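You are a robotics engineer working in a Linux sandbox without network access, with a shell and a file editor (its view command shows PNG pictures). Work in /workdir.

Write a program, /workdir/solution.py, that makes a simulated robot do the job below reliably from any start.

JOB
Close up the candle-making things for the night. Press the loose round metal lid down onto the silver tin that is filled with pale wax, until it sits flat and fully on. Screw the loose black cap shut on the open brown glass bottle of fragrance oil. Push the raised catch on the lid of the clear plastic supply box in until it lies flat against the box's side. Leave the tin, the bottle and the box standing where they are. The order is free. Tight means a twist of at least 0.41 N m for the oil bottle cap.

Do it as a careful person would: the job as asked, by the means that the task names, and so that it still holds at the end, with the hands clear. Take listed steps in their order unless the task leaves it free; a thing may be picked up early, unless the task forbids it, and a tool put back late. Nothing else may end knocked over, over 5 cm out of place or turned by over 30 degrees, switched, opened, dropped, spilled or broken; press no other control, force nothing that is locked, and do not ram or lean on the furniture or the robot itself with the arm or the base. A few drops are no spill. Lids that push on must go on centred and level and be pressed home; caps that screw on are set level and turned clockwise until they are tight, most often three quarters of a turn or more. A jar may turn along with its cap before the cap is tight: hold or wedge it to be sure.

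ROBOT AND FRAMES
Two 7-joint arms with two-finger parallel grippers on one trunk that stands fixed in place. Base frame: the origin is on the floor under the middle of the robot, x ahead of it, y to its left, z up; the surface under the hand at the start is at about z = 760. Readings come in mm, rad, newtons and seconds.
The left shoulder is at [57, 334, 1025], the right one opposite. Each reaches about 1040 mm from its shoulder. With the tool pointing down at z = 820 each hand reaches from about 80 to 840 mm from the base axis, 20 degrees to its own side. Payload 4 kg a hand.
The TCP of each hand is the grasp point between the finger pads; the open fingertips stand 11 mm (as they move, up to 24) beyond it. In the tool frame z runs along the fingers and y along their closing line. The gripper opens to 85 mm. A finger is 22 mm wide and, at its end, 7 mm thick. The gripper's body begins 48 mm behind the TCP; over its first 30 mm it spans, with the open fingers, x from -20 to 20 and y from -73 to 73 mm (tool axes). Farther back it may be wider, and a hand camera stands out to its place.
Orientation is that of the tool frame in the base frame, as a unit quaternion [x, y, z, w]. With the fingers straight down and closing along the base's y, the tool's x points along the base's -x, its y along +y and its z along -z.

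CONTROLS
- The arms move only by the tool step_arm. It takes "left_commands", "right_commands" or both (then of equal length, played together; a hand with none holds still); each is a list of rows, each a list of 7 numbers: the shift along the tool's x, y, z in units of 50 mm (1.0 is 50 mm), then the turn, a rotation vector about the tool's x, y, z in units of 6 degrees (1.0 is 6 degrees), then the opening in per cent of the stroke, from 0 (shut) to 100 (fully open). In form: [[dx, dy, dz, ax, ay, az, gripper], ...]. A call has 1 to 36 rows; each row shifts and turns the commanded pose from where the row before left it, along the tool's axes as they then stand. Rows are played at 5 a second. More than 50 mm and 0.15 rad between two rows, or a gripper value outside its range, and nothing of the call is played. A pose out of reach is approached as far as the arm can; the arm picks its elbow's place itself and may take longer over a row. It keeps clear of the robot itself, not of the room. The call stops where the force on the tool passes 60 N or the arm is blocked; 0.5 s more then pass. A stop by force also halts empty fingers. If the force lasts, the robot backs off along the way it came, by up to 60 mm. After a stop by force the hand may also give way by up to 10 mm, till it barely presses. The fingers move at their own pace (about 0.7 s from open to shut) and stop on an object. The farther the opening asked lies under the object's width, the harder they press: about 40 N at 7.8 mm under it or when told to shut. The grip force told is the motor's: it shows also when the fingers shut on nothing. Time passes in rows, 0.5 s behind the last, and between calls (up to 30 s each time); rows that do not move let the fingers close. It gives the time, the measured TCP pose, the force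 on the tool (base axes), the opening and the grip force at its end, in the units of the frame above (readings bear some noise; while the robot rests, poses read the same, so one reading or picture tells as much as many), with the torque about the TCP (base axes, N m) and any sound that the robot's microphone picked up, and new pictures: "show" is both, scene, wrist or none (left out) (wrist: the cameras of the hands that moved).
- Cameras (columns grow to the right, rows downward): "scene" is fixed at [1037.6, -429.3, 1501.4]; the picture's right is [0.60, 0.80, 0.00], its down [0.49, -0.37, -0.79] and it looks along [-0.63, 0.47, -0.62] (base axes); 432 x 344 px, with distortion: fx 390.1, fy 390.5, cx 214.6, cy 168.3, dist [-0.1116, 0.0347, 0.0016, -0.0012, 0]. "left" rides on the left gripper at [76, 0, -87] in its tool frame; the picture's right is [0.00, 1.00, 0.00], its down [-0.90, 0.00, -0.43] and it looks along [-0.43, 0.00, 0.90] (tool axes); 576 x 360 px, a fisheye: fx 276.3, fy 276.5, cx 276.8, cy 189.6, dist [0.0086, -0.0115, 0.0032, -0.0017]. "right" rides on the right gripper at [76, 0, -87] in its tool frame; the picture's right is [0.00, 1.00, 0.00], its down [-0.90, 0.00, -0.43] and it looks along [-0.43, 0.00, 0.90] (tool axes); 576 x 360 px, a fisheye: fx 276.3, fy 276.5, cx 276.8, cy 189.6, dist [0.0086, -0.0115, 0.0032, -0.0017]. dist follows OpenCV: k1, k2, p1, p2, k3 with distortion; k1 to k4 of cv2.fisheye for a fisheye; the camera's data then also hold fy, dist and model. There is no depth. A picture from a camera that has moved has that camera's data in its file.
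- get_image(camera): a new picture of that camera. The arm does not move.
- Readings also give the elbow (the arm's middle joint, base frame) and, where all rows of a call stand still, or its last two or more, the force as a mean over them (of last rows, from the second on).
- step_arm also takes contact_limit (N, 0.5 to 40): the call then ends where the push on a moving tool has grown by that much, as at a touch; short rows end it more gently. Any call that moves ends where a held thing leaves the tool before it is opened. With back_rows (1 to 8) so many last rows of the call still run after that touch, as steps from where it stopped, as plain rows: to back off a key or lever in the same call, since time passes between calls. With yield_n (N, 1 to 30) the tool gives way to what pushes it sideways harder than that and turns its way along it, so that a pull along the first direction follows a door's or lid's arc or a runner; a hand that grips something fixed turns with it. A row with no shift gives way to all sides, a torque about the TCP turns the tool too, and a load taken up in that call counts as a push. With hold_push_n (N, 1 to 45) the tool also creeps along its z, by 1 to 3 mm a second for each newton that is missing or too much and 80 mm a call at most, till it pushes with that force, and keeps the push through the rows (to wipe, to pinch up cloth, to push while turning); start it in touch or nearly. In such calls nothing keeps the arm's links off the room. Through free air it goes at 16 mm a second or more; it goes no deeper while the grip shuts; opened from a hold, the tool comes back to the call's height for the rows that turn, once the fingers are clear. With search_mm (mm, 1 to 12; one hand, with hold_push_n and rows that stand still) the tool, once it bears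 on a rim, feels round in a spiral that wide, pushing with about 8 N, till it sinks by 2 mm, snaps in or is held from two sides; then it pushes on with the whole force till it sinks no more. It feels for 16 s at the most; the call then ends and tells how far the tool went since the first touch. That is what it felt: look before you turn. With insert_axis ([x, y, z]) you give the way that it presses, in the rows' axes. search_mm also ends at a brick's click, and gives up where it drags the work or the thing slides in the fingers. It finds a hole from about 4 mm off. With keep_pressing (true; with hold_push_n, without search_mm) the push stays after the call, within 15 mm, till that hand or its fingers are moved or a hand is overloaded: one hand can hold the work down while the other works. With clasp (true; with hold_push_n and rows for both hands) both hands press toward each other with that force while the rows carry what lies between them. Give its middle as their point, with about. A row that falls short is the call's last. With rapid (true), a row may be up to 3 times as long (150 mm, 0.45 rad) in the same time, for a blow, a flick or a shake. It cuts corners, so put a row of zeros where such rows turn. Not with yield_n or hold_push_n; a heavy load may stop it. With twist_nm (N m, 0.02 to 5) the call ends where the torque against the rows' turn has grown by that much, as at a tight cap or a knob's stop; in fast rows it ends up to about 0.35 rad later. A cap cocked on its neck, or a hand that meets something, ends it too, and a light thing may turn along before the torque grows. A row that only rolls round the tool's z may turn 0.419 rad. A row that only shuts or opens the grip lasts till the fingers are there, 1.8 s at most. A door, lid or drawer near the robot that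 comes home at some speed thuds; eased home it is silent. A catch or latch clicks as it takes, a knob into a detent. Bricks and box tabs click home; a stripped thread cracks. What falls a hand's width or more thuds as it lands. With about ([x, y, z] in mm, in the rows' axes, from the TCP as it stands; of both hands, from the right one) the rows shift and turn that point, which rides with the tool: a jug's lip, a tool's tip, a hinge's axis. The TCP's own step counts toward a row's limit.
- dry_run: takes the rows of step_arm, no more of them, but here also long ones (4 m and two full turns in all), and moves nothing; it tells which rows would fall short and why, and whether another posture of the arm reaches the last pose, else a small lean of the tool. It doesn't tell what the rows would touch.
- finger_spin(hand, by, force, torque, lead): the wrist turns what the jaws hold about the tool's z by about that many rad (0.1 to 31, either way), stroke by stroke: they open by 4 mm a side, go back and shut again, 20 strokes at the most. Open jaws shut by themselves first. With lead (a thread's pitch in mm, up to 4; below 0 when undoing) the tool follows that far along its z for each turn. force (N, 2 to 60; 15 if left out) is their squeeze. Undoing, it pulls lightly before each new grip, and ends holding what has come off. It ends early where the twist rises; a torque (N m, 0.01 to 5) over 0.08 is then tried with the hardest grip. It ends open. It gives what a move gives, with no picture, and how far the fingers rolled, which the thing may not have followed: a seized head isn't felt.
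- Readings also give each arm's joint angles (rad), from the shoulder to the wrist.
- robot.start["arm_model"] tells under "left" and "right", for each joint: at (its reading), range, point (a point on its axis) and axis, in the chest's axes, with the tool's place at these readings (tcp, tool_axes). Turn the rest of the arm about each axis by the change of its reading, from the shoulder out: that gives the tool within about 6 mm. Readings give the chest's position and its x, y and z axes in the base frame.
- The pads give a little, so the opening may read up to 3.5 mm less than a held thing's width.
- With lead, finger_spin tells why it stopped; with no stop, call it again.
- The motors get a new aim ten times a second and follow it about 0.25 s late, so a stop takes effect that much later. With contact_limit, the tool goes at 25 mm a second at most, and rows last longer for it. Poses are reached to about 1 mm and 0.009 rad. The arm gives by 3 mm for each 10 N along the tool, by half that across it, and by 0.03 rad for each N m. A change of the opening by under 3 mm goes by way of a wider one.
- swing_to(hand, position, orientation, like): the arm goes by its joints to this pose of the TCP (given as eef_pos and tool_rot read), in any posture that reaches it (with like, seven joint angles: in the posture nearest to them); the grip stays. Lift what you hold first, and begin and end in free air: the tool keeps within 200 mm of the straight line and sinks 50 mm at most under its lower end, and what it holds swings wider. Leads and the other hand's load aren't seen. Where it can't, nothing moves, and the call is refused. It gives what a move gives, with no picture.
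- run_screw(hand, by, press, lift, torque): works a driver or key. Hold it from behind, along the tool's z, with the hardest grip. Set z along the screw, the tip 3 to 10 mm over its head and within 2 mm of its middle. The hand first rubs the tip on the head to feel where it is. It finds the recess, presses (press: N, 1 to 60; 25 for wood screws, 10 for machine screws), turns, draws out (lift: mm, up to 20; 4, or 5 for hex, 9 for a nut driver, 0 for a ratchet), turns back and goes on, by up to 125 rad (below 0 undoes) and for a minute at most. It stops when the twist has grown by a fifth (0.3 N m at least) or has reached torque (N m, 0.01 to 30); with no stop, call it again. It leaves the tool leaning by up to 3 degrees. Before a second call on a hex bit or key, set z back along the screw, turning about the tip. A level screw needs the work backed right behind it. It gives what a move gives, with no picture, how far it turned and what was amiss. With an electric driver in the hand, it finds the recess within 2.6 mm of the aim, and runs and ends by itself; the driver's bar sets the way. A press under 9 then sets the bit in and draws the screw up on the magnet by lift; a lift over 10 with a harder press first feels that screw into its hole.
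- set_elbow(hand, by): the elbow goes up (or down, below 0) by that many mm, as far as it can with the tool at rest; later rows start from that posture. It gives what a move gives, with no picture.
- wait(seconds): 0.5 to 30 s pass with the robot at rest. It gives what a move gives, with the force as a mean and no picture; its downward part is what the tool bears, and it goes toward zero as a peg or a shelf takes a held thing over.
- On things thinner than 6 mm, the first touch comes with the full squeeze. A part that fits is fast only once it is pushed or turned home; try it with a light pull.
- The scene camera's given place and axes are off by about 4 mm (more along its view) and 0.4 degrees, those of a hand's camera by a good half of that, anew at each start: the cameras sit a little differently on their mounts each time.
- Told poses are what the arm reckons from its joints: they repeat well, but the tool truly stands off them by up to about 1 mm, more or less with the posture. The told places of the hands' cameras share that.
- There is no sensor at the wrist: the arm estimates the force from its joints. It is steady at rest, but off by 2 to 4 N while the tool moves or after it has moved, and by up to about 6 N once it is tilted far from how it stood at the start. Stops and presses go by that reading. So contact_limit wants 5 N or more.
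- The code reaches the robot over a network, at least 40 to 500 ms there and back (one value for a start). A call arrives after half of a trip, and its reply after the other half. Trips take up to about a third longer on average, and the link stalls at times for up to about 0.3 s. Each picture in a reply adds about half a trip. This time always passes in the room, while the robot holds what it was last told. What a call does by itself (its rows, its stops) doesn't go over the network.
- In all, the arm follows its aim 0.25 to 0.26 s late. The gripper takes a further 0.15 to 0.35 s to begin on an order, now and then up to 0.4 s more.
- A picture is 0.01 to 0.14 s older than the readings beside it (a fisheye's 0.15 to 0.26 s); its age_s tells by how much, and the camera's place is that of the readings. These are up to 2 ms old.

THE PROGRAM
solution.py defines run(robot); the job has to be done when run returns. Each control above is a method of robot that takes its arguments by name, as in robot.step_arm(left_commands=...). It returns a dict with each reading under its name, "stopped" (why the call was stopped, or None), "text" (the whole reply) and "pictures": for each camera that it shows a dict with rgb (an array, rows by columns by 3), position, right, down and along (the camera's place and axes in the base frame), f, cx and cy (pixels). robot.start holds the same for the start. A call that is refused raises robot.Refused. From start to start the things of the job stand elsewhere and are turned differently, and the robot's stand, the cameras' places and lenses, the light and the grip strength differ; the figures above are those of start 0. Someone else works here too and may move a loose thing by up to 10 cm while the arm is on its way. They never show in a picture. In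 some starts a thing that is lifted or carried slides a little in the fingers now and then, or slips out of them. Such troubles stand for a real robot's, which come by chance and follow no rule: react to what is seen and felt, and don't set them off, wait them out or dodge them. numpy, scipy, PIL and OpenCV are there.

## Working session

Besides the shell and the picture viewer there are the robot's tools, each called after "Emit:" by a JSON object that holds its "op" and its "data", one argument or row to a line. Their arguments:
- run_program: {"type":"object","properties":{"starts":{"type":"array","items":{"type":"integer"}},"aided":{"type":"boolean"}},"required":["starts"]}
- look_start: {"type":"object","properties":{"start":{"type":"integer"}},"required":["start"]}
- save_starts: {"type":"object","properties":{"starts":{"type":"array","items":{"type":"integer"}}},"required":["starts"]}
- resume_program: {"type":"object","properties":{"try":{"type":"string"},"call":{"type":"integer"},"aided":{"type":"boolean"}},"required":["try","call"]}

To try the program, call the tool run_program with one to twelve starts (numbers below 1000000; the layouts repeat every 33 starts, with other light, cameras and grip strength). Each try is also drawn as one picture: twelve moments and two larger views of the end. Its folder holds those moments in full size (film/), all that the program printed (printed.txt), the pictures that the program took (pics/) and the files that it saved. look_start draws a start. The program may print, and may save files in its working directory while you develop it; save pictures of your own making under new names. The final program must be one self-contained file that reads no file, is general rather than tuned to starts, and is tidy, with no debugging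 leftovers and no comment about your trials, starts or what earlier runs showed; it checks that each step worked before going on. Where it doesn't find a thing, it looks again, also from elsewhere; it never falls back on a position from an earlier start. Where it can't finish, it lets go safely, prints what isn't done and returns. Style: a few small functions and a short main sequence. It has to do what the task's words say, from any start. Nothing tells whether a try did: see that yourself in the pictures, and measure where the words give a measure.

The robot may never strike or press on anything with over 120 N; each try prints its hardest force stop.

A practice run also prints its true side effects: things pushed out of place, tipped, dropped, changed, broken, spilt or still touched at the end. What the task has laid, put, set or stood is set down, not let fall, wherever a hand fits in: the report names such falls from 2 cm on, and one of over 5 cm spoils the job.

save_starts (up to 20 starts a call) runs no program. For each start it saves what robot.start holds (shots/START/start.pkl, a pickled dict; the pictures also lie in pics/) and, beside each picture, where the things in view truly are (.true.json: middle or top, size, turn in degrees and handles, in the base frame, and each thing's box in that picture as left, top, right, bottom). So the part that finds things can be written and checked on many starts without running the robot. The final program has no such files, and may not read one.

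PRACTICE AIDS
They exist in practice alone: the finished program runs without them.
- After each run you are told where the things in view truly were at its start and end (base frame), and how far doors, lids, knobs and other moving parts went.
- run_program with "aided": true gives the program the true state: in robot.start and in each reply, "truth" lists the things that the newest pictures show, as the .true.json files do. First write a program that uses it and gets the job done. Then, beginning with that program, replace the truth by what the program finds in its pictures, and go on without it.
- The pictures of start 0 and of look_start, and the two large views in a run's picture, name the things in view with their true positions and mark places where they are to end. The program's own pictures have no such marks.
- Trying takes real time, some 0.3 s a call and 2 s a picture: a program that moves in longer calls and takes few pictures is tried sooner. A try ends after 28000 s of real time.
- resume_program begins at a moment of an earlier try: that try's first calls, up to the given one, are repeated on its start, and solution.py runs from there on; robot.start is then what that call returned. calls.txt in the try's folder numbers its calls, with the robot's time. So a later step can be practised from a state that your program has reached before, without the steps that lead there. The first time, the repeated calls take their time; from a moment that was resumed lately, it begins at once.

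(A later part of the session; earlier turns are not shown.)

```bash
cd /workdir; mkdir -p dev; cat > dev/mont.py <<'E'
import pickle,numpy as np,cv2,json,sys
for g in range(3):
    ims=[]
    for s in range(g*12,g*12+12):
        if s<33:
            d=pickle.load(open(f'shots/{s}/start.pkl','rb'))
            im=d['pictures']['scene']['rgb'].copy()
            cv2.putText(im,str(s),(5,20),0,0.7,(255,0,0),2)
        else: im=np.zeros_like(im)
        ims.append(im)
    m=np.vstack([np.hstack(ims[i*4:i*4+4]) for i in range(3)])
    cv2.imwrite(f'dev/scene{g}.png',m[...,::-1])
for s in range(33):
    T={}
    for c in ['scene','left','right']:
        for t in json.load(open(f'shots/{s}/pics/000_{c}.true.json'))['things']:
            T[t['name']]=t
    d=pickle.load(open(f'shots/{s}/start.pkl','rb'))
    print(s,d['left_eef_pos'],d['right_eef_pos'],d['pictures']['scene']['position'])
    for n,t in T.items():
        if 'dye' in n or 'wick' in n: continue
        print('   ',n,{k:v for k,v in t.items() if k not in('name','box','moves','tilt')})
E
python3 dev/mont.py
```

```text
0 [319.3, 563.5, 1056.0] [469.8, -272.2, 1083.3] [1037.6 -429.3 1501.4]
    lavender tin candle {'centre': [673.0, 145.0, 782.0], 'size': [64.0, 64.0, 44.0], 'yaw': 113.0, 'foot_top_z': [760.0, 804.0]}
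    fragrance oil bottle {'centre': [741.0, -8.0, 800.0], 'size': [40.0, 40.0, 80.0], 'yaw': 19.0, 'foot_top_z': [760.0, 840.0]}
    supply box catch {'centre': [598.0, -220.0, 813.0], 'handles': [[590.0, -220.0, 813.0]], 'axis': [0.0, 1.0, 0.0], 'pivot': [606.0, -220.0, 812.0], 'now': 80.0, 'shut_open': [0.0, 80.0]}
    supply box lid {'centre': [669.0, -220.0, 829.0], 'handles': [[605.0, -220.0, 815.0]], 'axis': [0.0, 1.0, 0.0], 'pivot': [733.0, -220.0, 809.0], 'now': -0.0, 'shut_open': [0.0, 115.0]}
    lift-out tray {'centre': [670.0, -220.0, 804.0], 'size': [178.0, 108.0, 26.0], 'yaw': -90.0, 'foot_top_z': [791.0, 817.0]}
1 [306.8, 574.8, 1067.3] [420.7, -186.2, 1070.8] [1143.2 -223.7 1580.7]
    lavender tin candle {'centre': [782.0, 227.0, 782.0], 'size': [64.0, 64.0, 44.0], 'yaw': -119.0, 'foot_top_z': [760.0, 804.0]}
    fragrance oil bottle {'centre': [737.0, 42.0, 800.0], 'size': [40.0, 40.0, 80.0], 'yaw': -115.0, 'foot_top_z': [760.0, 840.0]}
    supply box catch {'centre': [698.0, -220.0, 813.0], 'handles': [[690.0, -220.0, 813.0]], 'axis': [0.0, 1.0, 0.0], 'pivot': [706.0, -220.0, 812.0], 'now': 80.0, 'shut_open': [0.0, 80.0]}
    supply box lid {'centre': [769.0, -220.0, 829.0], 'handles': [[705.0, -220.0, 815.0]], 'axis': [0.0, 1.0, 0.0], 'pivot': [833.0, -220.0, 809.0], 'now': -0.0, 'shut_open': [0.0, 115.0]}
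2 [492.6, 229.9, 1059.7] [513.9, -177.1, 1030.0] [ 914.9 -407.1 1502.2]
    lavender tin candle {'centre': [748.0, 189.0, 782.0], 'size': [64.0, 64.0, 44.0], 'yaw': 39.0, 'foot_top_z': [760.0, 804.0]}
    fragrance oil bottle {'centre': [710.0, 97.0, 800.0], 'size': [40.0, 40.0, 80.0], 'yaw': -102.0, 'foot_top_z': [760.0, 840.0]}
    supply box catch {'centre': [648.0, -220.0, 813.0], 'handles': [[640.0, -220.0, 813.0]], 'axis': [0.0, 1.0, 0.0], 'pivot': [656.0, -220.0, 812.0], 'now': 80.0, 'shut_open': [0.0, 80.0]}
    supply box lid {'centre': [719.0, -220.0, 829.0], 'handles': [[655.0, -220.0, 815.0]], 'axis': [0.0, 1.0, 0.0], 'pivot': [783.0, -220.0, 809.0], 'now': -0.0, 'shut_open': [0.0, 115.0]}
    lift-out tray {'centre': [720.0, -220.0, 804.0], 'size': [178.0, 108.0, 26.0], 'yaw': -90.0, 'foot_top_z': [791.0, 817.0]}
3 [521.9, 149.5, 1016.9] [523.4, -345.7, 1018.8] [1034.2 -258.  1572.3]
    lavender tin candle {'centre': [712.0, 35.0, 782.0], 'size': [64.0, 64.0, 44.0], 'yaw': 123.0, 'foot_top_z': [760.0, 804.0]}
    fragrance oil bottle {'centre': [588.0, -75.0, 800.0], 'size': [40.0, 40.0, 80.0], 'yaw': -108.0, 'foot_top_z': [760.0, 840.0]}
    supply box catch {'centre': [598.0, -220.0, 813.0], 'handles': [[590.0, -220.0, 813.0]], 'axis': [0.0, 1.0, 0.0], 'pivot': [606.0, -220.0, 812.0], 'now': 80.0, 'shut_open': [0.0, 80.0]}
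    tin lid {'centre': [580.0, 200.0, 766.0], 'size': [71.0, 71.0, 12.0], 'yaw': -90.0, 'foot_top_z': [760.0, 772.0]}
    supply box lid {'centre': [669.0, -220.0, 829.0], 'handles': [[605.0, -220.0, 815.0]], 'axis': [0.0, 1.0, 0.0], 'pivot': [733.0, -220.0, 809.0], 'now': -0.0, 'shut_open': [0.0, 115.0]}
    oil bottle cap {'centre': [580.0, 30.0, 766.0], 'size': [30.0, 29.0, 12.0], 'yaw': -90.0, 'foot_top_z': [760.0, 772.0]}
4 [505.8, 199.7, 1044.8] [432.1, -156.3, 1061.3] [1067.7  384.7 1457.4]
    lavender tin candle {'centre': [738.0, 269.0, 782.0], 'size': [64.0, 64.0, 44.0], 'yaw': -99.0, 'foot_top_z': [760.0, 804.0]}
    fragrance oil bottle {'centre': [744.0, -38.0, 800.0], 'size': [40.0, 40.0, 80.0], 'yaw': 177.0, 'foot_top_z': [760.0, 840.0]}
    supply box catch {'centre': [648.0, -220.0, 813.0], 'handles': [[640.0, -220.0, 813.0]], 'axis': [0.0, 1.0, 0.0], 'pivot': [656.0, -220.0, 812.0], 'now': 80.0, 'shut_open': [0.0, 80.0]}
    tin lid {'centre': [630.0, 200.0, 766.0], 'size': [71.0, 71.0, 12.0], 'yaw': -90.0, 'foot_top_z': [760.0, 772.0]}
    oil bottle cap {'centre': [630.0, 30.0, 766.0], 'size': [30.0, 29.0, 12.0], 'yaw': -90.0, 'foot_top_z': [760.0, 772.0]}
    supply box lid {'centre': [719.0, -220.0, 829.0], 'handles': [[655.0, -220.0, 815.0]], 'axis': [0.0, 1.0, 0.0], 'pivot': [783.0, -220.0, 809.0], 'now': -0.0, 'shut_open': [0.0, 115.0]}
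5 [432.2, 156.2, 1075.5] [454.6, -297.8, 1092.1] [ 871.5  474.2 1488.5]
    lavender tin candle {'centre': [795.0, 51.0, 782.0], 'size': [64.0, 64.0, 44.0], 'yaw': 179.0, 'foot_top_z': [760.0, 804.0]}
    fragrance oil bottle {'centre': [603.0, -76.0, 800.0], 'size': [40.0, 40.0, 80.0], 'yaw': 66.0, 'foot_top_z': [760.0, 840.0]}
    supply box catch {'centre': [648.0, -220.0, 813.0], 'handles': [[640.0, -220.0, 813.0]], 'axis': [0.0, 1.0, 0.0], 'pivot': [656.0, -220.0, 812.0], 'now': 80.0, 'shut_open': [0.0, 80.0]}
    tin lid {'centre': [630.0, 200.0, 766.0], 'size': [71.0, 71.0, 12.0], 'yaw': -90.0, 'foot_top_z': [760.0, 772.0]}
    supply box lid {'centre': [719.0, -220.0, 829.0], 'handles': [[655.0, -220.0, 815.0]], 'axis': [0.0, 1.0, 0.0], 'pivot': [783.0, -220.0, 809.0], 'now': -0.0, 'shut_open': [0.0, 115.0]}
    oil bottle cap {'centre': [630.0, 30.0, 766.0], 'size': [30.0, 29.0, 12.0], 'yaw': -90.0, 'foot_top_z': [760.0, 772.0]}
    lift-out tray {'centre': [720.0, -220.0, 804.0], 'size': [178.0, 108.0, 26.0], 'yaw': -90.0, 'foot_top_z': [791.0, 817.0]}
6 [451.5, 85.1, 1083.2] [402.5, -222.7, 1107.6] [ 811.2  339.7 1561.4]
    lavender tin candle {'centre': [715.0, 51.0, 782.0], 'size': [64.0, 64.0, 44.0], 'yaw': 103.0, 'foot_top_z': [760.0, 804.0]}
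    fragrance oil bottle {'centre': [635.0, -55.0, 800.0], 'size': [40.0, 40.0, 80.0], 'yaw': -162.0, 'foot_top_z': [760.0, 840.0]}
    supply box catch {'centre': [598.0, -270.0, 813.0], 'handles': [[590.0, -270.0, 813.0]], 'axis': [0.0, 1.0, 0.0], 'pivot': [606.0, -270.0, 812.0], 'now': 80.0, 'shut_open': [0.0, 80.0]}
    tin lid {'centre': [580.0, 150.0, 766.0], 'size': [71.0, 71.0, 12.0], 'yaw': -90.0, 'foot_top_z': [760.0, 772.0]}
    oil bottle cap {'centre': [580.0, -20.0, 766.0], 'size': [30.0, 29.0, 12.0], 'yaw': -90.0, 'foot_top_z': [760.0, 772.0]}
    supply box lid {'centre': [669.0, -270.0, 829.0], 'handles': [[605.0, -270.0, 815.0]], 'axis': [0.0, 1.0, 0.0], 'pivot': [733.0, -270.0, 809.0], 'now': -0.0, 'shut_open': [0.0, 115.0]}
7 [314.9, 566.4, 1069.6] [495.0, -224.1, 1066.8] [1237.8  162.9 1604. ]
    lavender tin candle {'centre': [783.0, 149.0, 782.0], 'size': [64.0, 64.0, 44.0], 'yaw': -172.0, 'foot_top_z': [760.0, 804.0]}
    fragrance oil bottle {'centre': [782.0, 15.0, 800.0], 'size': [40.0, 40.0, 80.0], 'yaw': -152.0, 'foot_top_z': [760.0, 840.0]}
    supply box catch {'centre': [698.0, -220.0, 813.0], 'handles': [[690.0, -220.0, 813.0]], 'axis': [0.0, 1.0, 0.0], 'pivot': [706.0, -220.0, 812.0], 'now': 80.0, 'shut_open': [0.0, 80.0]}
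    supply box lid {'centre': [769.0, -220.0, 829.0], 'handles': [[705.0, -220.0, 815.0]], 'axis': [0.0, 1.0, 0.0], 'pivot': [833.0, -220.0, 809.0], 'now': -0.0, 'shut_open': [0.0, 115.0]}
    lift-out tray {'centre': [770.0, -220.0, 804.0], 'size': [178.0, 108.0, 26.0], 'yaw': -90.0, 'foot_top_z': [791.0, 817.0]}
8 [518.7, 161.8, 1025.2] [438.4, -139.6, 1087.9] [ 969.8 -467.  1380.4]
    lavender tin candle {'centre': [727.0, 262.0, 782.0], 'size': [64.0, 64.0, 44.0], 'yaw': 25.0, 'foot_top_z': [760.0, 804.0]}
    fragrance oil bottle {'centre': [599.0, -60.0, 800.0], 'size': [40.0, 40.0, 80.0], 'yaw': -80.0, 'foot_top_z': [760.0, 840.0]}
    supply box catch {'centre': [648.0, -220.0, 813.0], 'handles': [[640.0, -220.0, 813.0]], 'axis': [0.0, 1.0, 0.0], 'pivot': [656.0, -220.0, 812.0], 'now': 80.0, 'shut_open': [0.0, 80.0]}
    tin lid {'centre': [630.0, 200.0, 766.0], 'size': [71.0, 71.0, 12.0], 'yaw': -90.0, 'foot_top_z': [760.0, 772.0]}
    oil bottle cap {'centre': [630.0, 30.0, 766.0], 'size': [30.0, 29.0, 12.0], 'yaw': -90.0, 'foot_top_z': [760.0, 772.0]}
    supply box lid {'centre': [719.0, -220.0, 829.0], 'handles': [[655.0, -220.0, 815.0]], 'axis': [0.0, 1.0, 0.0], 'pivot': [783.0, -220.0, 809.0], 'now': -0.0, 'shut_open': [0.0, 115.0]}
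9 [498.3, 215.8, 1060.7] [483.7, -248.4, 1023.3] [1156.3 -181.  1503.2]
    lavender tin candle {'centre': [795.0, 134.0, 782.0], 'size': [64.0, 64.0, 44.0], 'yaw': -63.0, 'foot_top_z': [760.0, 804.0]}
    fragrance oil bottle {'centre': [731.0, -13.0, 800.0], 'size': [40.0, 40.0, 80.0], 'yaw': -53.0, 'foot_top_z': [760.0, 840.0]}
    supply box catch {'centre': [698.0, -170.0, 813.0], 'handles': [[690.0, -170.0, 813.0]], 'axis': [0.0, 1.0, 0.0], 'pivot': [706.0, -170.0, 812.0], 'now': 80.0, 'shut_open': [0.0, 80.0]}
    tin lid {'centre': [680.0, 250.0, 766.0], 'size': [71.0, 71.0, 12.0], 'yaw': -90.0, 'foot_top_z': [760.0, 772.0]}
    supply box lid {'centre': [769.0, -170.0, 829.0], 'handles': [[705.0, -170.0, 815.0]], 'axis': [0.0, 1.0, 0.0], 'pivot': [833.0, -170.0, 809.0], 'now': -0.0, 'shut_open': [0.0, 115.0]}
    oil bottle cap {'centre': [680.0, 80.0, 766.0], 'size': [30.0, 29.0, 12.0], 'yaw': -90.0, 'foot_top_z': [760.0, 772.0]}
10 [295.2, 587.1, 1052.5] [525.3, -138.8, 1019.2] [1112.6 -141.  1694.2]
    lavender tin candle {'centre': [828.0, 285.0, 782.0], 'size': [64.0, 64.0, 44.0], 'yaw': -20.0, 'foot_top_z': [760.0, 804.0]}
    fragrance oil bottle {'centre': [819.0, 156.0, 800.0], 'size': [40.0, 40.0, 80.0], 'yaw': -49.0, 'foot_top_z': [760.0, 840.0]}
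    supply box catch {'centre': [698.0, -220.0, 813.0], 'handles': [[690.0, -220.0, 813.0]], 'axis': [0.0, 1.0, 0.0], 'pivot': [706.0, -220.0, 812.0], 'now': 80.0, 'shut_open': [0.0, 80.0]}
    supply box lid {'centre': [769.0, -220.0, 829.0], 'handles': [[705.0, -220.0, 815.0]], 'axis': [0.0, 1.0, 0.0], 'pivot': [833.0, -220.0, 809.0], 'now': -0.0, 'shut_open': [0.0, 115.0]}
    oil bottle cap {'centre': [680.0, 30.0, 766.0], 'size': [30.0, 29.0, 12.0], 'yaw': -90.0, 'foot_top_z': [760.0, 772.0]}
11 [332.2, 548.2, 1116.4] [401.2, -223.9, 1102.9] [ 808.2 -552.  1557.3]
    lavender tin candle {'centre': [765.0, 158.0, 782.0], 'size': [64.0, 64.0, 44.0], 'yaw': -174.0, 'foot_top_z': [760.0, 804.0]}
    fragrance oil bottle {'centre': [718.0, -91.0, 800.0], 'size': [40.0, 40.0, 80.0], 'yaw': 162.0, 'foot_top_z': [760.0, 840.0]}
    supply box catch {'centre': [698.0, -270.0, 813.0], 'handles': [[690.0, -270.0, 813.0]], 'axis': [0.0, 1.0, 0.0], 'pivot': [706.0, -270.0, 812.0], 'now': 80.0, 'shut_open': [0.0, 80.0]}
12 [409.1, 210.2, 1095.3] [430.3, -161.4, 1082.6] [1068.9  182.9 1482. ]
    lavender tin candle {'centre': [728.0, 180.0, 782.0], 'size': [64.0, 64.0, 44.0], 'yaw': -177.0, 'foot_top_z': [760.0, 804.0]}
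    fragrance oil bottle {'centre': [621.0, -7.0, 800.0], 'size': [40.0, 40.0, 80.0], 'yaw': 53.0, 'foot_top_z': [760.0, 840.0]}
    supply box catch {'centre': [598.0, -170.0, 813.0], 'handles': [[590.0, -170.0, 813.0]], 'axis': [0.0, 1.0, 0.0], 'pivot': [606.0, -170.0, 812.0], 'now': 80.0, 'shut_open': [0.0, 80.0]}
    supply box lid {'centre': [669.0, -170.0, 829.0], 'handles': [[605.0, -170.0, 815.0]], 'axis': [0.0, 1.0, 0.0], 'pivot': [733.0, -170.0, 809.0], 'now': -0.0, 'shut_open': [0.0, 115.0]}
    tin lid {'centre': [580.0, 250.0, 766.0], 'size': [71.0, 71.0, 12.0], 'yaw': -90.0, 'foot_top_z': [760.0, 772.0]}
    lift-out tray {'centre': [670.0, -170.0, 804.0], 'size': [178.0, 108.0, 26.0], 'yaw': -90.0, 'foot_top_z': [791.0, 817.0]}
13 [402.4, 223.0, 1125.2] [418.0, -191.2, 1106.9] [ 616.1  524.3 1573.2]
    lavender tin candle {'centre': [721.0, 278.0, 782.0], 'size': [64.0, 64.0, 44.0], 'yaw': 91.0, 'foot_top_z': [760.0, 804.0]}
    fragrance oil bottle {'centre': [640.0, 91.0, 800.0], 'size': [40.0, 40.0, 80.0], 'yaw': 127.0, 'foot_top_z': [760.0, 840.0]}
    supply box catch {'centre': [648.0, -220.0, 813.0], 'handles': [[640.0, -220.0, 813.0]], 'axis': [0.0, 1.0, 0.0], 'pivot': [656.0, -220.0, 812.0], 'now': 80.0, 'shut_open': [0.0, 80.0]}
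    supply box lid {'centre': [719.0, -220.0, 829.0], 'handles': [[655.0, -220.0, 815.0]], 'axis': [0.0, 1.0, 0.0], 'pivot': [783.0, -220.0, 809.0], 'now': -0.0, 'shut_open': [0.0, 115.0]}
    tin lid {'centre': [630.0, 200.0, 766.0], 'size': [71.0, 71.0, 12.0], 'yaw': -90.0, 'foot_top_z': [760.0, 772.0]}
    lift-out tray {'centre': [720.0, -220.0, 804.0], 'size': [178.0, 108.0, 26.0], 'yaw': -90.0, 'foot_top_z': [791.0, 817.0]}
14 [424.3, 178.1, 1098.5] [495.9, -223.8, 1023.5] [ 739.9 -574.4 1413.7]
    lavender tin candle {'centre': [582.0, 300.0, 782.0], 'size': [64.0, 64.0, 44.0], 'yaw': -151.0, 'foot_top_z': [760.0, 804.0]}
    fragrance oil bottle {'centre': [795.0, 12.0, 800.0], 'size': [40.0, 40.0, 80.0], 'yaw': -55.0, 'foot_top_z': [760.0, 840.0]}
    supply box catch {'centre': [648.0, -220.0, 813.0], 'handles': [[640.0, -220.0, 813.0]], 'axis': [0.0, 1.0, 0.0], 'pivot': [656.0, -220.0, 812.0], 'now': 80.0, 'shut_open': [0.0, 80.0]}
    supply box lid {'centre': [719.0, -220.0, 829.0], 'handles': [[655.0, -220.0, 815.0]], 'axis': [0.0, 1.0, 0.0], 'pivot': [783.0, -220.0, 809.0], 'now': -0.0, 'shut_open': [0.0, 115.0]}
    lift-out tray {'centre': [720.0, -220.0, 804.0], 'size': [178.0, 108.0, 26.0], 'yaw': -90.0, 'foot_top_z': [791.0, 817.0]}
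15 [419.1, 188.8, 1092.5] [472.2, -268.9, 1083.5] [ 678.8  477.9 1494.7]
    lavender tin candle {'centre': [724.0, 134.0, 782.0], 'size': [64.0, 64.0, 44.0], 'yaw': -177.0, 'foot_top_z': [760.0, 804.0]}
    fragrance oil bottle {'centre': [693.0, 45.0, 800.0], 'size': [40.0, 40.0, 80.0], 'yaw': 167.0, 'foot_top_z': [760.0, 840.0]}
    supply box catch {'centre': [648.0, -270.0, 813.0], 'handles': [[640.0, -270.0, 813.0]], 'axis': [0.0, 1.0, 0.0], 'pivot': [656.0, -270.0, 812.0], 'now': 80.0, 'shut_open': [0.0, 80.0]}
    supply box lid {'centre': [719.0, -270.0, 829.0], 'handles': [[655.0, -270.0, 815.0]], 'axis': [0.0, 1.0, 0.0], 'pivot': [783.0, -270.0, 809.0], 'now': -0.0, 'shut_open': [0.0, 115.0]}
    lift-out tray {'centre': [720.0, -270.0, 804.0], 'size': [178.0, 108.0, 26.0], 'yaw': -90.0, 'foot_top_z': [791.0, 817.0]}
16 [518.4, 162.5, 1035.5] [427.3, -171.1, 1062.7] [ 954.9  578.5 1876. ]
    lavender tin candle {'centre': [688.0, 236.0, 782.0], 'size': [64.0, 64.0, 44.0], 'yaw': -177.0, 'foot_top_z': [760.0, 804.0]}
    fragrance oil bottle {'centre': [834.0, -122.0, 800.0], 'size': [40.0, 40.0, 80.0], 'yaw': 16.0, 'foot_top_z': [760.0, 840.0]}
    supply box catch {'centre': [698.0, -270.0, 813.0], 'handles': [[690.0, -270.0, 813.0]], 'axis': [0.0, 1.0, 0.0], 'pivot': [706.0, -270.0, 812.0], 'now': 80.0, 'shut_open': [0.0, 80.0]}
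    tin lid {'centre': [680.0, 150.0, 766.0], 'size': [71.0, 71.0, 12.0], 'yaw': -90.0, 'foot_top_z': [760.0, 772.0]}
    oil bottle cap {'centre': [680.0, -20.0, 766.0], 'size': [30.0, 29.0, 12.0], 'yaw': -90.0, 'foot_top_z': [760.0, 772.0]}
    supply box lid {'centre': [769.0, -270.0, 829.0], 'handles': [[705.0, -270.0, 815.0]], 'axis': [0.0, 1.0, 0.0], 'pivot': [833.0, -270.0, 809.0], 'now': -0.0, 'shut_open': [0.0, 115.0]}
17 [505.3, 200.4, 1040.5] [520.2, -157.5, 1038.7] [1002.5 -481.5 1378.5]
    lavender tin candle {'centre': [776.0, 194.0, 782.0], 'size': [64.0, 64.0, 44.0], 'yaw': 174.0, 'foot_top_z': [760.0, 804.0]}
    fragrance oil bottle {'centre': [722.0, 57.0, 800.0], 'size': [40.0, 40.0, 80.0], 'yaw': -97.0, 'foot_top_z': [760.0, 840.0]}
    supply box catch {'centre': [648.0, -220.0, 813.0], 'handles': [[640.0, -220.0, 813.0]], 'axis': [0.0, 1.0, 0.0], 'pivot': [656.0, -220.0, 812.0], 'now': 80.0, 'shut_open': [0.0, 80.0]}
    supply box lid {'centre': [719.0, -220.0, 829.0], 'handles': [[655.0, -220.0, 815.0]], 'axis': [0.0, 1.0, 0.0], 'pivot': [783.0, -220.0, 809.0], 'now': -0.0, 'shut_open': [0.0, 115.0]}
    tin lid {'centre': [630.0, 200.0, 766.0], 'size': [71.0, 71.0, 12.0], 'yaw': -90.0, 'foot_top_z': [760.0, 772.0]}
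18 [421.5, 184.4, 1064.5] [500.9, -210.3, 1018.3] [ 998.9 -337.  1478. ]
    lavender tin candle {'centre': [619.0, 248.0, 782.0], 'size': [64.0, 64.0, 44.0], 'yaw': -111.0, 'foot_top_z': [760.0, 804.0]}
    fragrance oil bottle {'centre': [607.0, 74.0, 800.0], 'size': [40.0, 40.0, 80.0], 'yaw': 124.0, 'foot_top_z': [760.0, 840.0]}
    supply box catch {'centre': [648.0, -270.0, 813.0], 'handles': [[640.0, -270.0, 813.0]], 'axis': [0.0, 1.0, 0.0], 'pivot': [656.0, -270.0, 812.0], 'now': 80.0, 'shut_open': [0.0, 80.0]}
    supply box lid {'centre': [719.0, -270.0, 829.0], 'handles': [[655.0, -270.0, 815.0]], 'axis': [0.0, 1.0, 0.0], 'pivot': [783.0, -270.0, 809.0], 'now': -0.0, 'shut_open': [0.0, 115.0]}
    lift-out tray {'centre': [720.0, -270.0, 804.0], 'size': [178.0, 108.0, 26.0], 'yaw': -90.0, 'foot_top_z': [791.0, 817.0]}
19 [439.3, 136.4, 1122.1] [454.2, -298.0, 1075.6] [ 915.6 -824.4 1718.7]
    lavender tin candle {'centre': [790.0, 66.0, 782.0], 'size': [64.0, 64.0, 44.0], 'yaw': -4.0, 'foot_top_z': [760.0, 804.0]}
    fragrance oil bottle {'centre': [760.0, -89.0, 800.0], 'size': [40.0, 40.0, 80.0], 'yaw': -17.0, 'foot_top_z': [760.0, 840.0]}
    supply box catch {'centre': [698.0, -270.0, 813.0], 'handles': [[690.0, -270.0, 813.0]], 'axis': [0.0, 1.0, 0.0], 'pivot': [706.0, -270.0, 812.0], 'now': 80.0, 'shut_open': [0.0, 80.0]}
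    supply box lid {'centre': [769.0, -270.0, 829.0], 'handles': [[705.0, -270.0, 815.0]], 'axis': [0.0, 1.0, 0.0], 'pivot': [833.0, -270.0, 809.0], 'now': -0.0, 'shut_open': [0.0, 115.0]}
    lift-out tray {'centre': [770.0, -270.0, 804.0], 'size': [178.0, 108.0, 26.0], 'yaw': -90.0, 'foot_top_z': [791.0, 817.0]}
20 [495.4, 224.5, 1044.4] [420.0, -187.7, 1068.4] [1124.6 -133.8 1405.8]
    lavender tin candle {'centre': [716.0, 150.0, 782.0], 'size': [64.0, 64.0, 44.0], 'yaw': -167.0, 'foot_top_z': [760.0, 804.0]}
    fragrance oil bottle {'centre': [627.0, -65.0, 800.0], 'size': [40.0, 40.0, 80.0], 'yaw': -10.0, 'foot_top_z': [760.0, 840.0]}
    supply box catch {'centre': [698.0, -170.0, 813.0], 'handles': [[690.0, -170.0, 813.0]], 'axis': [0.0, 1.0, 0.0], 'pivot': [706.0, -170.0, 812.0], 'now': 80.0, 'shut_open': [0.0, 80.0]}
    tin lid {'centre': [680.0, 250.0, 766.0], 'size': [71.0, 71.0, 12.0], 'yaw': -90.0, 'foot_top_z': [760.0, 772.0]}
    oil bottle cap {'centre': [680.0, 80.0, 766.0], 'size': [30.0, 29.0, 12.0], 'yaw': -90.0, 'foot_top_z': [760.0, 772.0]}
    supply box lid {'centre': [769.0, -170.0, 829.0], 'handles': [[705.0, -170.0, 815.0]], 'axis': [0.0, 1.0, 0.0], 'pivot': [833.0, -170.0, 809.0], 'now': -0.0, 'shut_open': [0.0, 115.0]}
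21 [461.6, 287.6, 1081.0] [440.1, -133.0, 1049.7] [ 696.5 -422.1 1591.8]
    lavender tin candle {'centre': [715.0, 297.0, 782.0], 'size': [64.0, 64.0, 44.0], 'yaw': -98.0, 'foot_top_z': [760.0, 804.0]}
    fragrance oil bottle {'centre': [758.0, 95.0, 800.0], 'size': [40.0, 40.0, 80.0], 'yaw': -133.0, 'foot_top_z': [760.0, 840.0]}
    supply box catch {'centre': [648.0, -220.0, 813.0], 'handles': [[640.0, -220.0, 813.0]], 'axis': [0.0, 1.0, 0.0], 'pivot': [656.0, -220.0, 812.0], 'now': 80.0, 'shut_open': [0.0, 80.0]}
    tin lid {'centre': [630.0, 200.0, 766.0], 'size': [71.0, 71.0, 12.0], 'yaw': -90.0, 'foot_top_z': [760.0, 772.0]}
    supply box lid {'centre': [719.0, -220.0, 829.0], 'handles': [[655.0, -220.0, 815.0]], 'axis': [0.0, 1.0, 0.0], 'pivot': [783.0, -220.0, 809.0], 'now': -0.0, 'shut_open': [0.0, 115.0]}
    oil bottle cap {'centre': [630.0, 30.0, 766.0], 'size': [30.0, 29.0, 12.0], 'yaw': -90.0, 'foot_top_z': [760.0, 772.0]}
22 [481.8, 251.0, 1049.9] [511.2, -185.4, 1031.1] [1148.2 -153.2 1393.9]
    lavender tin candle {'centre': [765.0, 165.0, 782.0], 'size': [64.0, 64.0, 44.0], 'yaw': 130.0, 'foot_top_z': [760.0, 804.0]}
    fragrance oil bottle {'centre': [573.0, -85.0, 800.0], 'size': [40.0, 40.0, 80.0], 'yaw': 68.0, 'foot_top_z': [760.0, 840.0]}
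    supply box catch {'centre': [648.0, -170.0, 813.0], 'handles': [[640.0, -170.0, 813.0]], 'axis': [0.0, 1.0, 0.0], 'pivot': [656.0, -170.0, 812.0], 'now': 80.0, 'shut_open': [0.0, 80.0]}
    supply box lid {'centre': [719.0, -170.0, 829.0], 'handles': [[655.0, -170.0, 815.0]], 'axis': [0.0, 1.0, 0.0], 'pivot': [783.0, -170.0, 809.0], 'now': -0.0, 'shut_open': [0.0, 115.0]}
    lift-out tray {'centre': [720.0, -170.0, 804.0], 'size': [178.0, 108.0, 26.0], 'yaw': -90.0, 'foot_top_z': [791.0, 817.0]}
23 [492.9, 230.9, 1062.1] [426.4, -172.1, 1110.7] [1022.  -163.  1548.8]
    lavender tin candle {'centre': [719.0, 301.0, 782.0], 'size': [64.0, 64.0, 44.0], 'yaw': -178.0, 'foot_top_z': [760.0, 804.0]}
    fragrance oil bottle {'centre': [735.0, 138.0, 800.0], 'size': [40.0, 40.0, 80.0], 'yaw': -4.0, 'foot_top_z': [760.0, 840.0]}
    supply box catch {'centre': [648.0, -170.0, 813.0], 'handles': [[640.0, -170.0, 813.0]], 'axis': [0.0, 1.0, 0.0], 'pivot': [656.0, -170.0, 812.0], 'now': 80.0, 'shut_open': [0.0, 80.0]}
    tin lid {'centre': [630.0, 250.0, 766.0], 'size': [71.0, 71.0, 12.0], 'yaw': -90.0, 'foot_top_z': [760.0, 772.0]}
    oil bottle cap {'centre': [630.0, 80.0, 766.0], 'size': [30.0, 29.0, 12.0], 'yaw': -90.0, 'foot_top_z': [760.0, 772.0]}
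    supply box lid {'centre': [719.0, -170.0, 829.0], 'handles': [[655.0, -170.0, 815.0]], 'axis': [0.0, 1.0, 0.0], 'pivot': [783.0, -170.0, 809.0], 'now': -0.0, 'shut_open': [0.0, 115.0]}
24 [291.2, 591.6, 1113.0] [442.9, -126.8, 1045.7] [1014.7  497.1 1727.8]
    lavender tin candle {'centre': [773.0, 334.0, 782.0], 'size': [64.0, 64.0, 44.0], 'yaw': 115.0, 'foot_top_z': [760.0, 804.0]}
    fragrance oil bottle {'centre': [682.0, 25.0, 800.0], 'size': [40.0, 40.0, 80.0], 'yaw': 85.0, 'foot_top_z': [760.0, 840.0]}
    supply box catch {'centre': [648.0, -170.0, 813.0], 'handles': [[640.0, -170.0, 813.0]], 'axis': [0.0, 1.0, 0.0], 'pivot': [656.0, -170.0, 812.0], 'now': 80.0, 'shut_open': [0.0, 80.0]}
    supply box lid {'centre': [719.0, -170.0, 829.0], 'handles': [[655.0, -170.0, 815.0]], 'axis': [0.0, 1.0, 0.0], 'pivot': [783.0, -170.0, 809.0], 'now': -0.0, 'shut_open': [0.0, 115.0]}
    lift-out tray {'centre': [720.0, -170.0, 804.0], 'size': [178.0, 108.0, 26.0], 'yaw': -90.0, 'foot_top_z': [791.0, 817.0]}
25 [302.2, 580.7, 1088.3] [443.9, -119.8, 1102.5] [ 894.6 -538.5 1450.1]
    lavender tin candle {'centre': [730.0, 218.0, 782.0], 'size': [64.0, 64.0, 44.0], 'yaw': -44.0, 'foot_top_z': [760.0, 804.0]}
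    fragrance oil bottle {'centre': [601.0, 117.0, 800.0], 'size': [40.0, 40.0, 80.0], 'yaw': -102.0, 'foot_top_z': [760.0, 840.0]}
    supply box catch {'centre': [648.0, -220.0, 813.0], 'handles': [[640.0, -220.0, 813.0]], 'axis': [0.0, 1.0, 0.0], 'pivot': [656.0, -220.0, 812.0], 'now': 80.0, 'shut_open': [0.0, 80.0]}
    supply box lid {'centre': [719.0, -220.0, 829.0], 'handles': [[655.0, -220.0, 815.0]], 'axis': [0.0, 1.0, 0.0], 'pivot': [783.0, -220.0, 809.0], 'now': -0.0, 'shut_open': [0.0, 115.0]}
    oil bottle cap {'centre': [630.0, 30.0, 766.0], 'size': [30.0, 29.0, 12.0], 'yaw': -90.0, 'foot_top_z': [760.0, 772.0]}
26 [292.9, 588.4, 1063.5] [438.6, -137.0, 1098.5] [1066.   690.3 1561.9]
    lavender tin candle {'centre': [776.0, 337.0, 782.0], 'size': [64.0, 64.0, 44.0], 'yaw': -60.0, 'foot_top_z': [760.0, 804.0]}
    fragrance oil bottle {'centre': [692.0, -21.0, 800.0], 'size': [40.0, 40.0, 80.0], 'yaw': -30.0, 'foot_top_z': [760.0, 840.0]}
    supply box catch {'centre': [648.0, -170.0, 813.0], 'handles': [[640.0, -170.0, 813.0]], 'axis': [0.0, 1.0, 0.0], 'pivot': [656.0, -170.0, 812.0], 'now': 80.0, 'shut_open': [0.0, 80.0]}
    supply box lid {'centre': [719.0, -170.0, 829.0], 'handles': [[655.0, -170.0, 815.0]], 'axis': [0.0, 1.0, 0.0], 'pivot': [783.0, -170.0, 809.0], 'now': -0.0, 'shut_open': [0.0, 115.0]}
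27 [299.6, 582.0, 1067.4] [432.9, -155.1, 1092.1] [ 953.1 -238.6 1707. ]
    lavender tin candle {'centre': [774.0, 306.0, 782.0], 'size': [64.0, 64.0, 44.0], 'yaw': 167.0, 'foot_top_z': [760.0, 804.0]}
    fragrance oil bottle {'centre': [745.0, 56.0, 800.0], 'size': [40.0, 40.0, 80.0], 'yaw': -15.0, 'foot_top_z': [760.0, 840.0]}
    supply box catch {'centre': [648.0, -220.0, 813.0], 'handles': [[640.0, -220.0, 813.0]], 'axis': [0.0, 1.0, 0.0], 'pivot': [656.0, -220.0, 812.0], 'now': 80.0, 'shut_open': [0.0, 80.0]}
    supply box lid {'centre': [719.0, -220.0, 829.0], 'handles': [[655.0, -220.0, 815.0]], 'axis': [0.0, 1.0, 0.0], 'pivot': [783.0, -220.0, 809.0], 'now': -0.0, 'shut_open': [0.0, 115.0]}
28 [316.8, 563.6, 1083.2] [430.6, -160.6, 1124.3] [ 632.  -400.6 1710.7]
    lavender tin candle {'centre': [716.0, 232.0, 782.0], 'size': [64.0, 64.0, 44.0], 'yaw': 84.0, 'foot_top_z': [760.0, 804.0]}
    fragrance oil bottle {'centre': [591.0, 40.0, 800.0], 'size': [40.0, 40.0, 80.0], 'yaw': -57.0, 'foot_top_z': [760.0, 840.0]}
    supply box catch {'centre': [648.0, -270.0, 813.0], 'handles': [[640.0, -270.0, 813.0]], 'axis': [0.0, 1.0, 0.0], 'pivot': [656.0, -270.0, 812.0], 'now': 80.0, 'shut_open': [0.0, 80.0]}
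    supply box lid {'centre': [719.0, -270.0, 829.0], 'handles': [[655.0, -270.0, 815.0]], 'axis': [0.0, 1.0, 0.0], 'pivot': [783.0, -270.0, 809.0], 'now': -0.0, 'shut_open': [0.0, 115.0]}
    oil bottle cap {'centre': [630.0, -20.0, 766.0], 'size': [30.0, 29.0, 12.0], 'yaw': -90.0, 'foot_top_z': [760.0, 772.0]}
29 [294.2, 586.2, 1073.2] [443.0, -121.9, 1107.0] [1269.9 -268.  1946.7]
    lavender tin candle {'centre': [831.0, 289.0, 782.0], 'size': [64.0, 64.0, 44.0], 'yaw': 87.0, 'foot_top_z': [760.0, 804.0]}
    fragrance oil bottle {'centre': [680.0, 20.0, 800.0], 'size': [40.0, 40.0, 80.0], 'yaw': -165.0, 'foot_top_z': [760.0, 840.0]}
    supply box catch {'centre': [698.0, -170.0, 813.0], 'handles': [[690.0, -170.0, 813.0]], 'axis': [0.0, 1.0, 0.0], 'pivot': [706.0, -170.0, 812.0], 'now': 80.0, 'shut_open': [0.0, 80.0]}
    supply box lid {'centre': [769.0, -170.0, 829.0], 'handles': [[705.0, -170.0, 815.0]], 'axis': [0.0, 1.0, 0.0], 'pivot': [833.0, -170.0, 809.0], 'now': -0.0, 'shut_open': [0.0, 115.0]}
30 [375.9, 679.8, 1041.2] [445.1, -115.7, 1072.4] [ 860.4  915.8 1585.1]
    lavender tin candle {'centre': [821.0, 356.0, 782.0], 'size': [64.0, 64.0, 44.0], 'yaw': 118.0, 'foot_top_z': [760.0, 804.0]}
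    fragrance oil bottle {'centre': [610.0, -28.0, 800.0], 'size': [40.0, 40.0, 80.0], 'yaw': -61.0, 'foot_top_z': [760.0, 840.0]}
    supply box catch {'centre': [698.0, -170.0, 813.0], 'handles': [[690.0, -170.0, 813.0]], 'axis': [0.0, 1.0, 0.0], 'pivot': [706.0, -170.0, 812.0], 'now': 80.0, 'shut_open': [0.0, 80.0]}
    supply box lid {'centre': [769.0, -170.0, 829.0], 'handles': [[705.0, -170.0, 815.0]], 'axis': [0.0, 1.0, 0.0], 'pivot': [833.0, -170.0, 809.0], 'now': -0.0, 'shut_open': [0.0, 115.0]}
    lift-out tray {'centre': [770.0, -170.0, 804.0], 'size': [178.0, 108.0, 26.0], 'yaw': -90.0, 'foot_top_z': [791.0, 817.0]}
31 [422.6, 182.1, 1100.3] [478.1, -258.2, 1036.2] [1260.7  450.7 1741.8]
    lavender tin candle {'centre': [779.0, 188.0, 782.0], 'size': [64.0, 64.0, 44.0], 'yaw': 162.0, 'foot_top_z': [760.0, 804.0]}
    fragrance oil bottle {'centre': [695.0, 38.0, 800.0], 'size': [40.0, 40.0, 80.0], 'yaw': -154.0, 'foot_top_z': [760.0, 840.0]}
    supply box catch {'centre': [698.0, -270.0, 813.0], 'handles': [[690.0, -270.0, 813.0]], 'axis': [0.0, 1.0, 0.0], 'pivot': [706.0, -270.0, 812.0], 'now': 80.0, 'shut_open': [0.0, 80.0]}
    supply box lid {'centre': [769.0, -270.0, 829.0], 'handles': [[705.0, -270.0, 815.0]], 'axis': [0.0, 1.0, 0.0], 'pivot': [833.0, -270.0, 809.0], 'now': -0.0, 'shut_open': [0.0, 115.0]}
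    lift-out tray {'centre': [770.0, -270.0, 804.0], 'size': [178.0, 108.0, 26.0], 'yaw': -90.0, 'foot_top_z': [791.0, 817.0]}
32 [461.2, 287.5, 1108.1] [447.8, -104.2, 1110.9] [ 825.8 -552.9 1410.6]
    lavender tin candle {'centre': [659.0, 288.0, 782.0], 'size': [64.0, 64.0, 44.0], 'yaw': 105.0, 'foot_top_z': [760.0, 804.0]}
    fragrance oil bottle {'centre': [716.0, 181.0, 800.0], 'size': [40.0, 40.0, 80.0], 'yaw': 44.0, 'foot_top_z': [760.0, 840.0]}
    supply box catch {'centre': [598.0, -220.0, 813.0], 'handles': [[590.0, -220.0, 813.0]], 'axis': [0.0, 1.0, 0.0], 'pivot': [606.0, -220.0, 812.0], 'now': 80.0, 'shut_open': [0.0, 80.0]}
    tin lid {'centre': [580.0, 200.0, 766.0], 'size': [71.0, 71.0, 12.0], 'yaw': -90.0, 'foot_top_z': [760.0, 772.0]}
    supply box lid {'centre': [669.0, -220.0, 829.0], 'handles': [[605.0, -220.0, 815.0]], 'axis': [0.0, 1.0, 0.0], 'pivot': [733.0, -220.0, 809.0], 'now': -0.0, 'shut_open': [0.0, 115.0]}
    oil bottle cap {'centre': [580.0, 30.0, 766.0], 'size': [30.0, 29.0, 12.0], 'yaw': -90.0, 'foot_top_z': [760.0, 772.0]}
    lift-out tray {'centre': [670.0, -220.0, 804.0], 'size': [178.0, 108.0, 26.0], 'yaw': -90.0, 'foot_top_z': [791.0, 817.0]}
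```

View /workdir/dev/scene0.png

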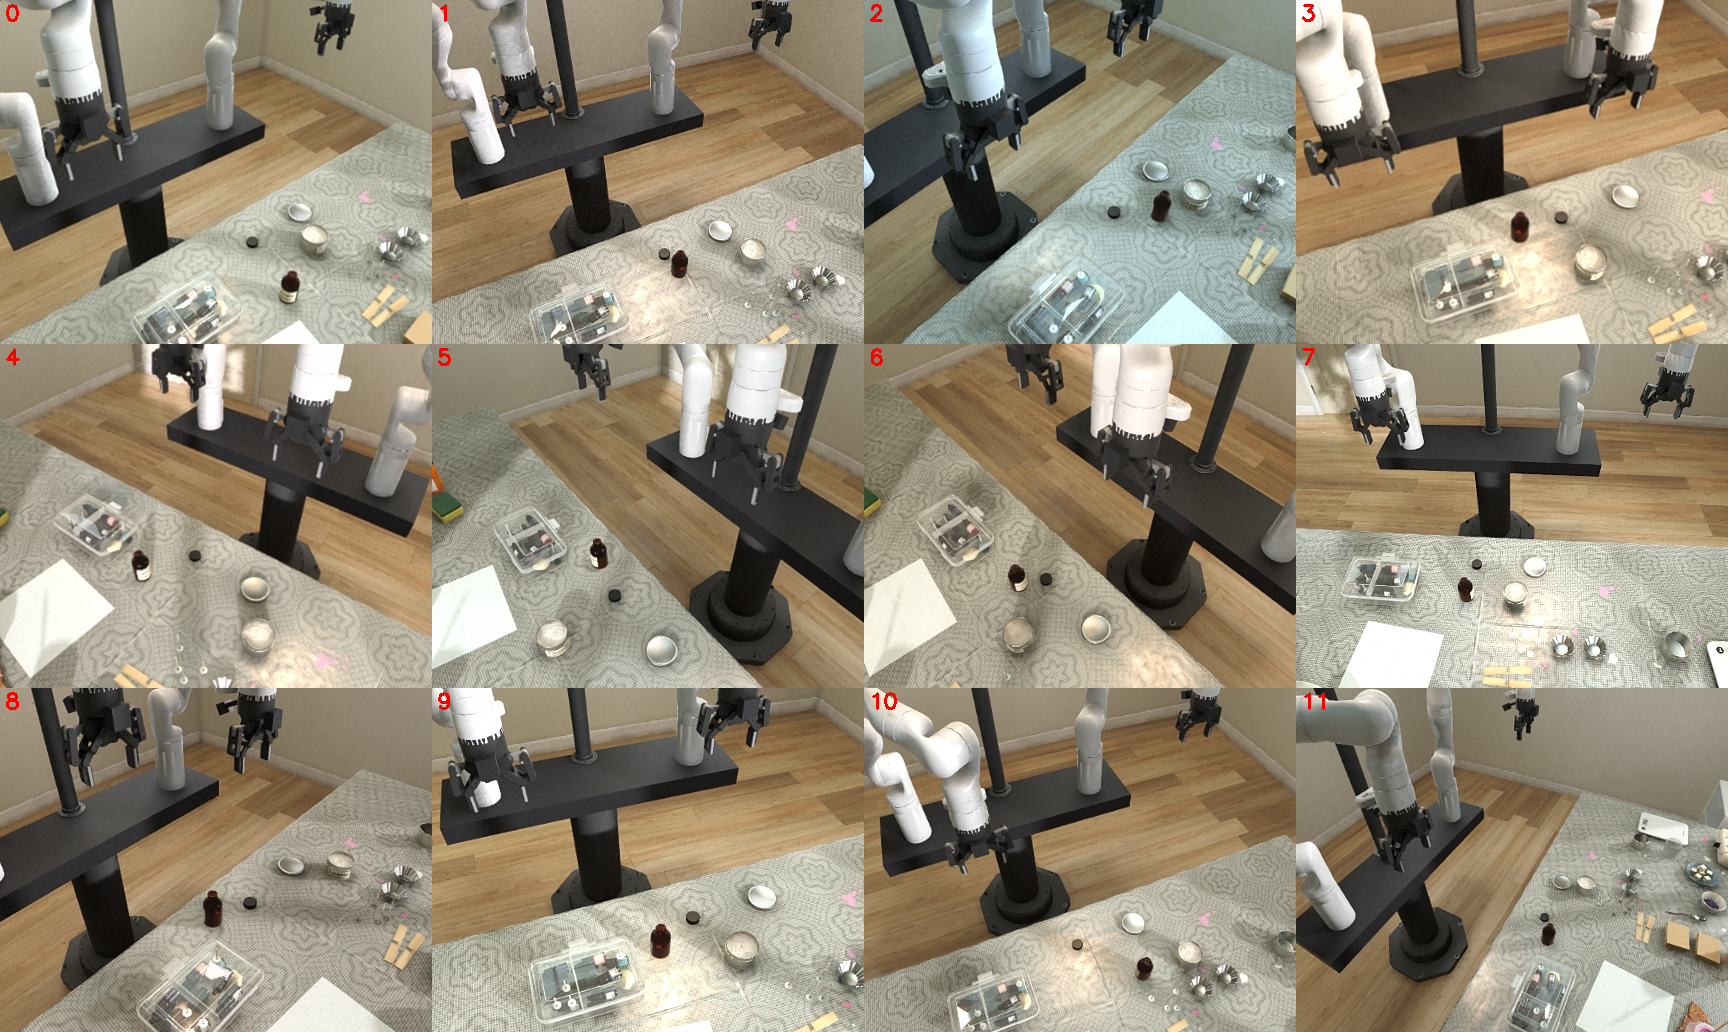

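```bash
cd /workdir; cat > dev/mont2.py <<'E'
import pickle,numpy as np,cv2,json,sys
ims=[]
for s in [2,3,5,9,13,18]:
    d=pickle.load(open(f'shots/{s}/start.pkl','rb'))
    for c in ['right','left']:
        im=d['pictures'][c]['rgb'].copy()
        cv2.putText(im,f'{s} {c}',(5,20),0,0.7,(255,0,0),2)
        ims.append(im)
m=np.vstack([np.hstack(ims[i*3:i*3+3]) for i in range(4)])
cv2.imwrite(f'dev/wr.png',m[...,::-1])
E
python3 dev/mont2.py
```

```text
(no output)
```

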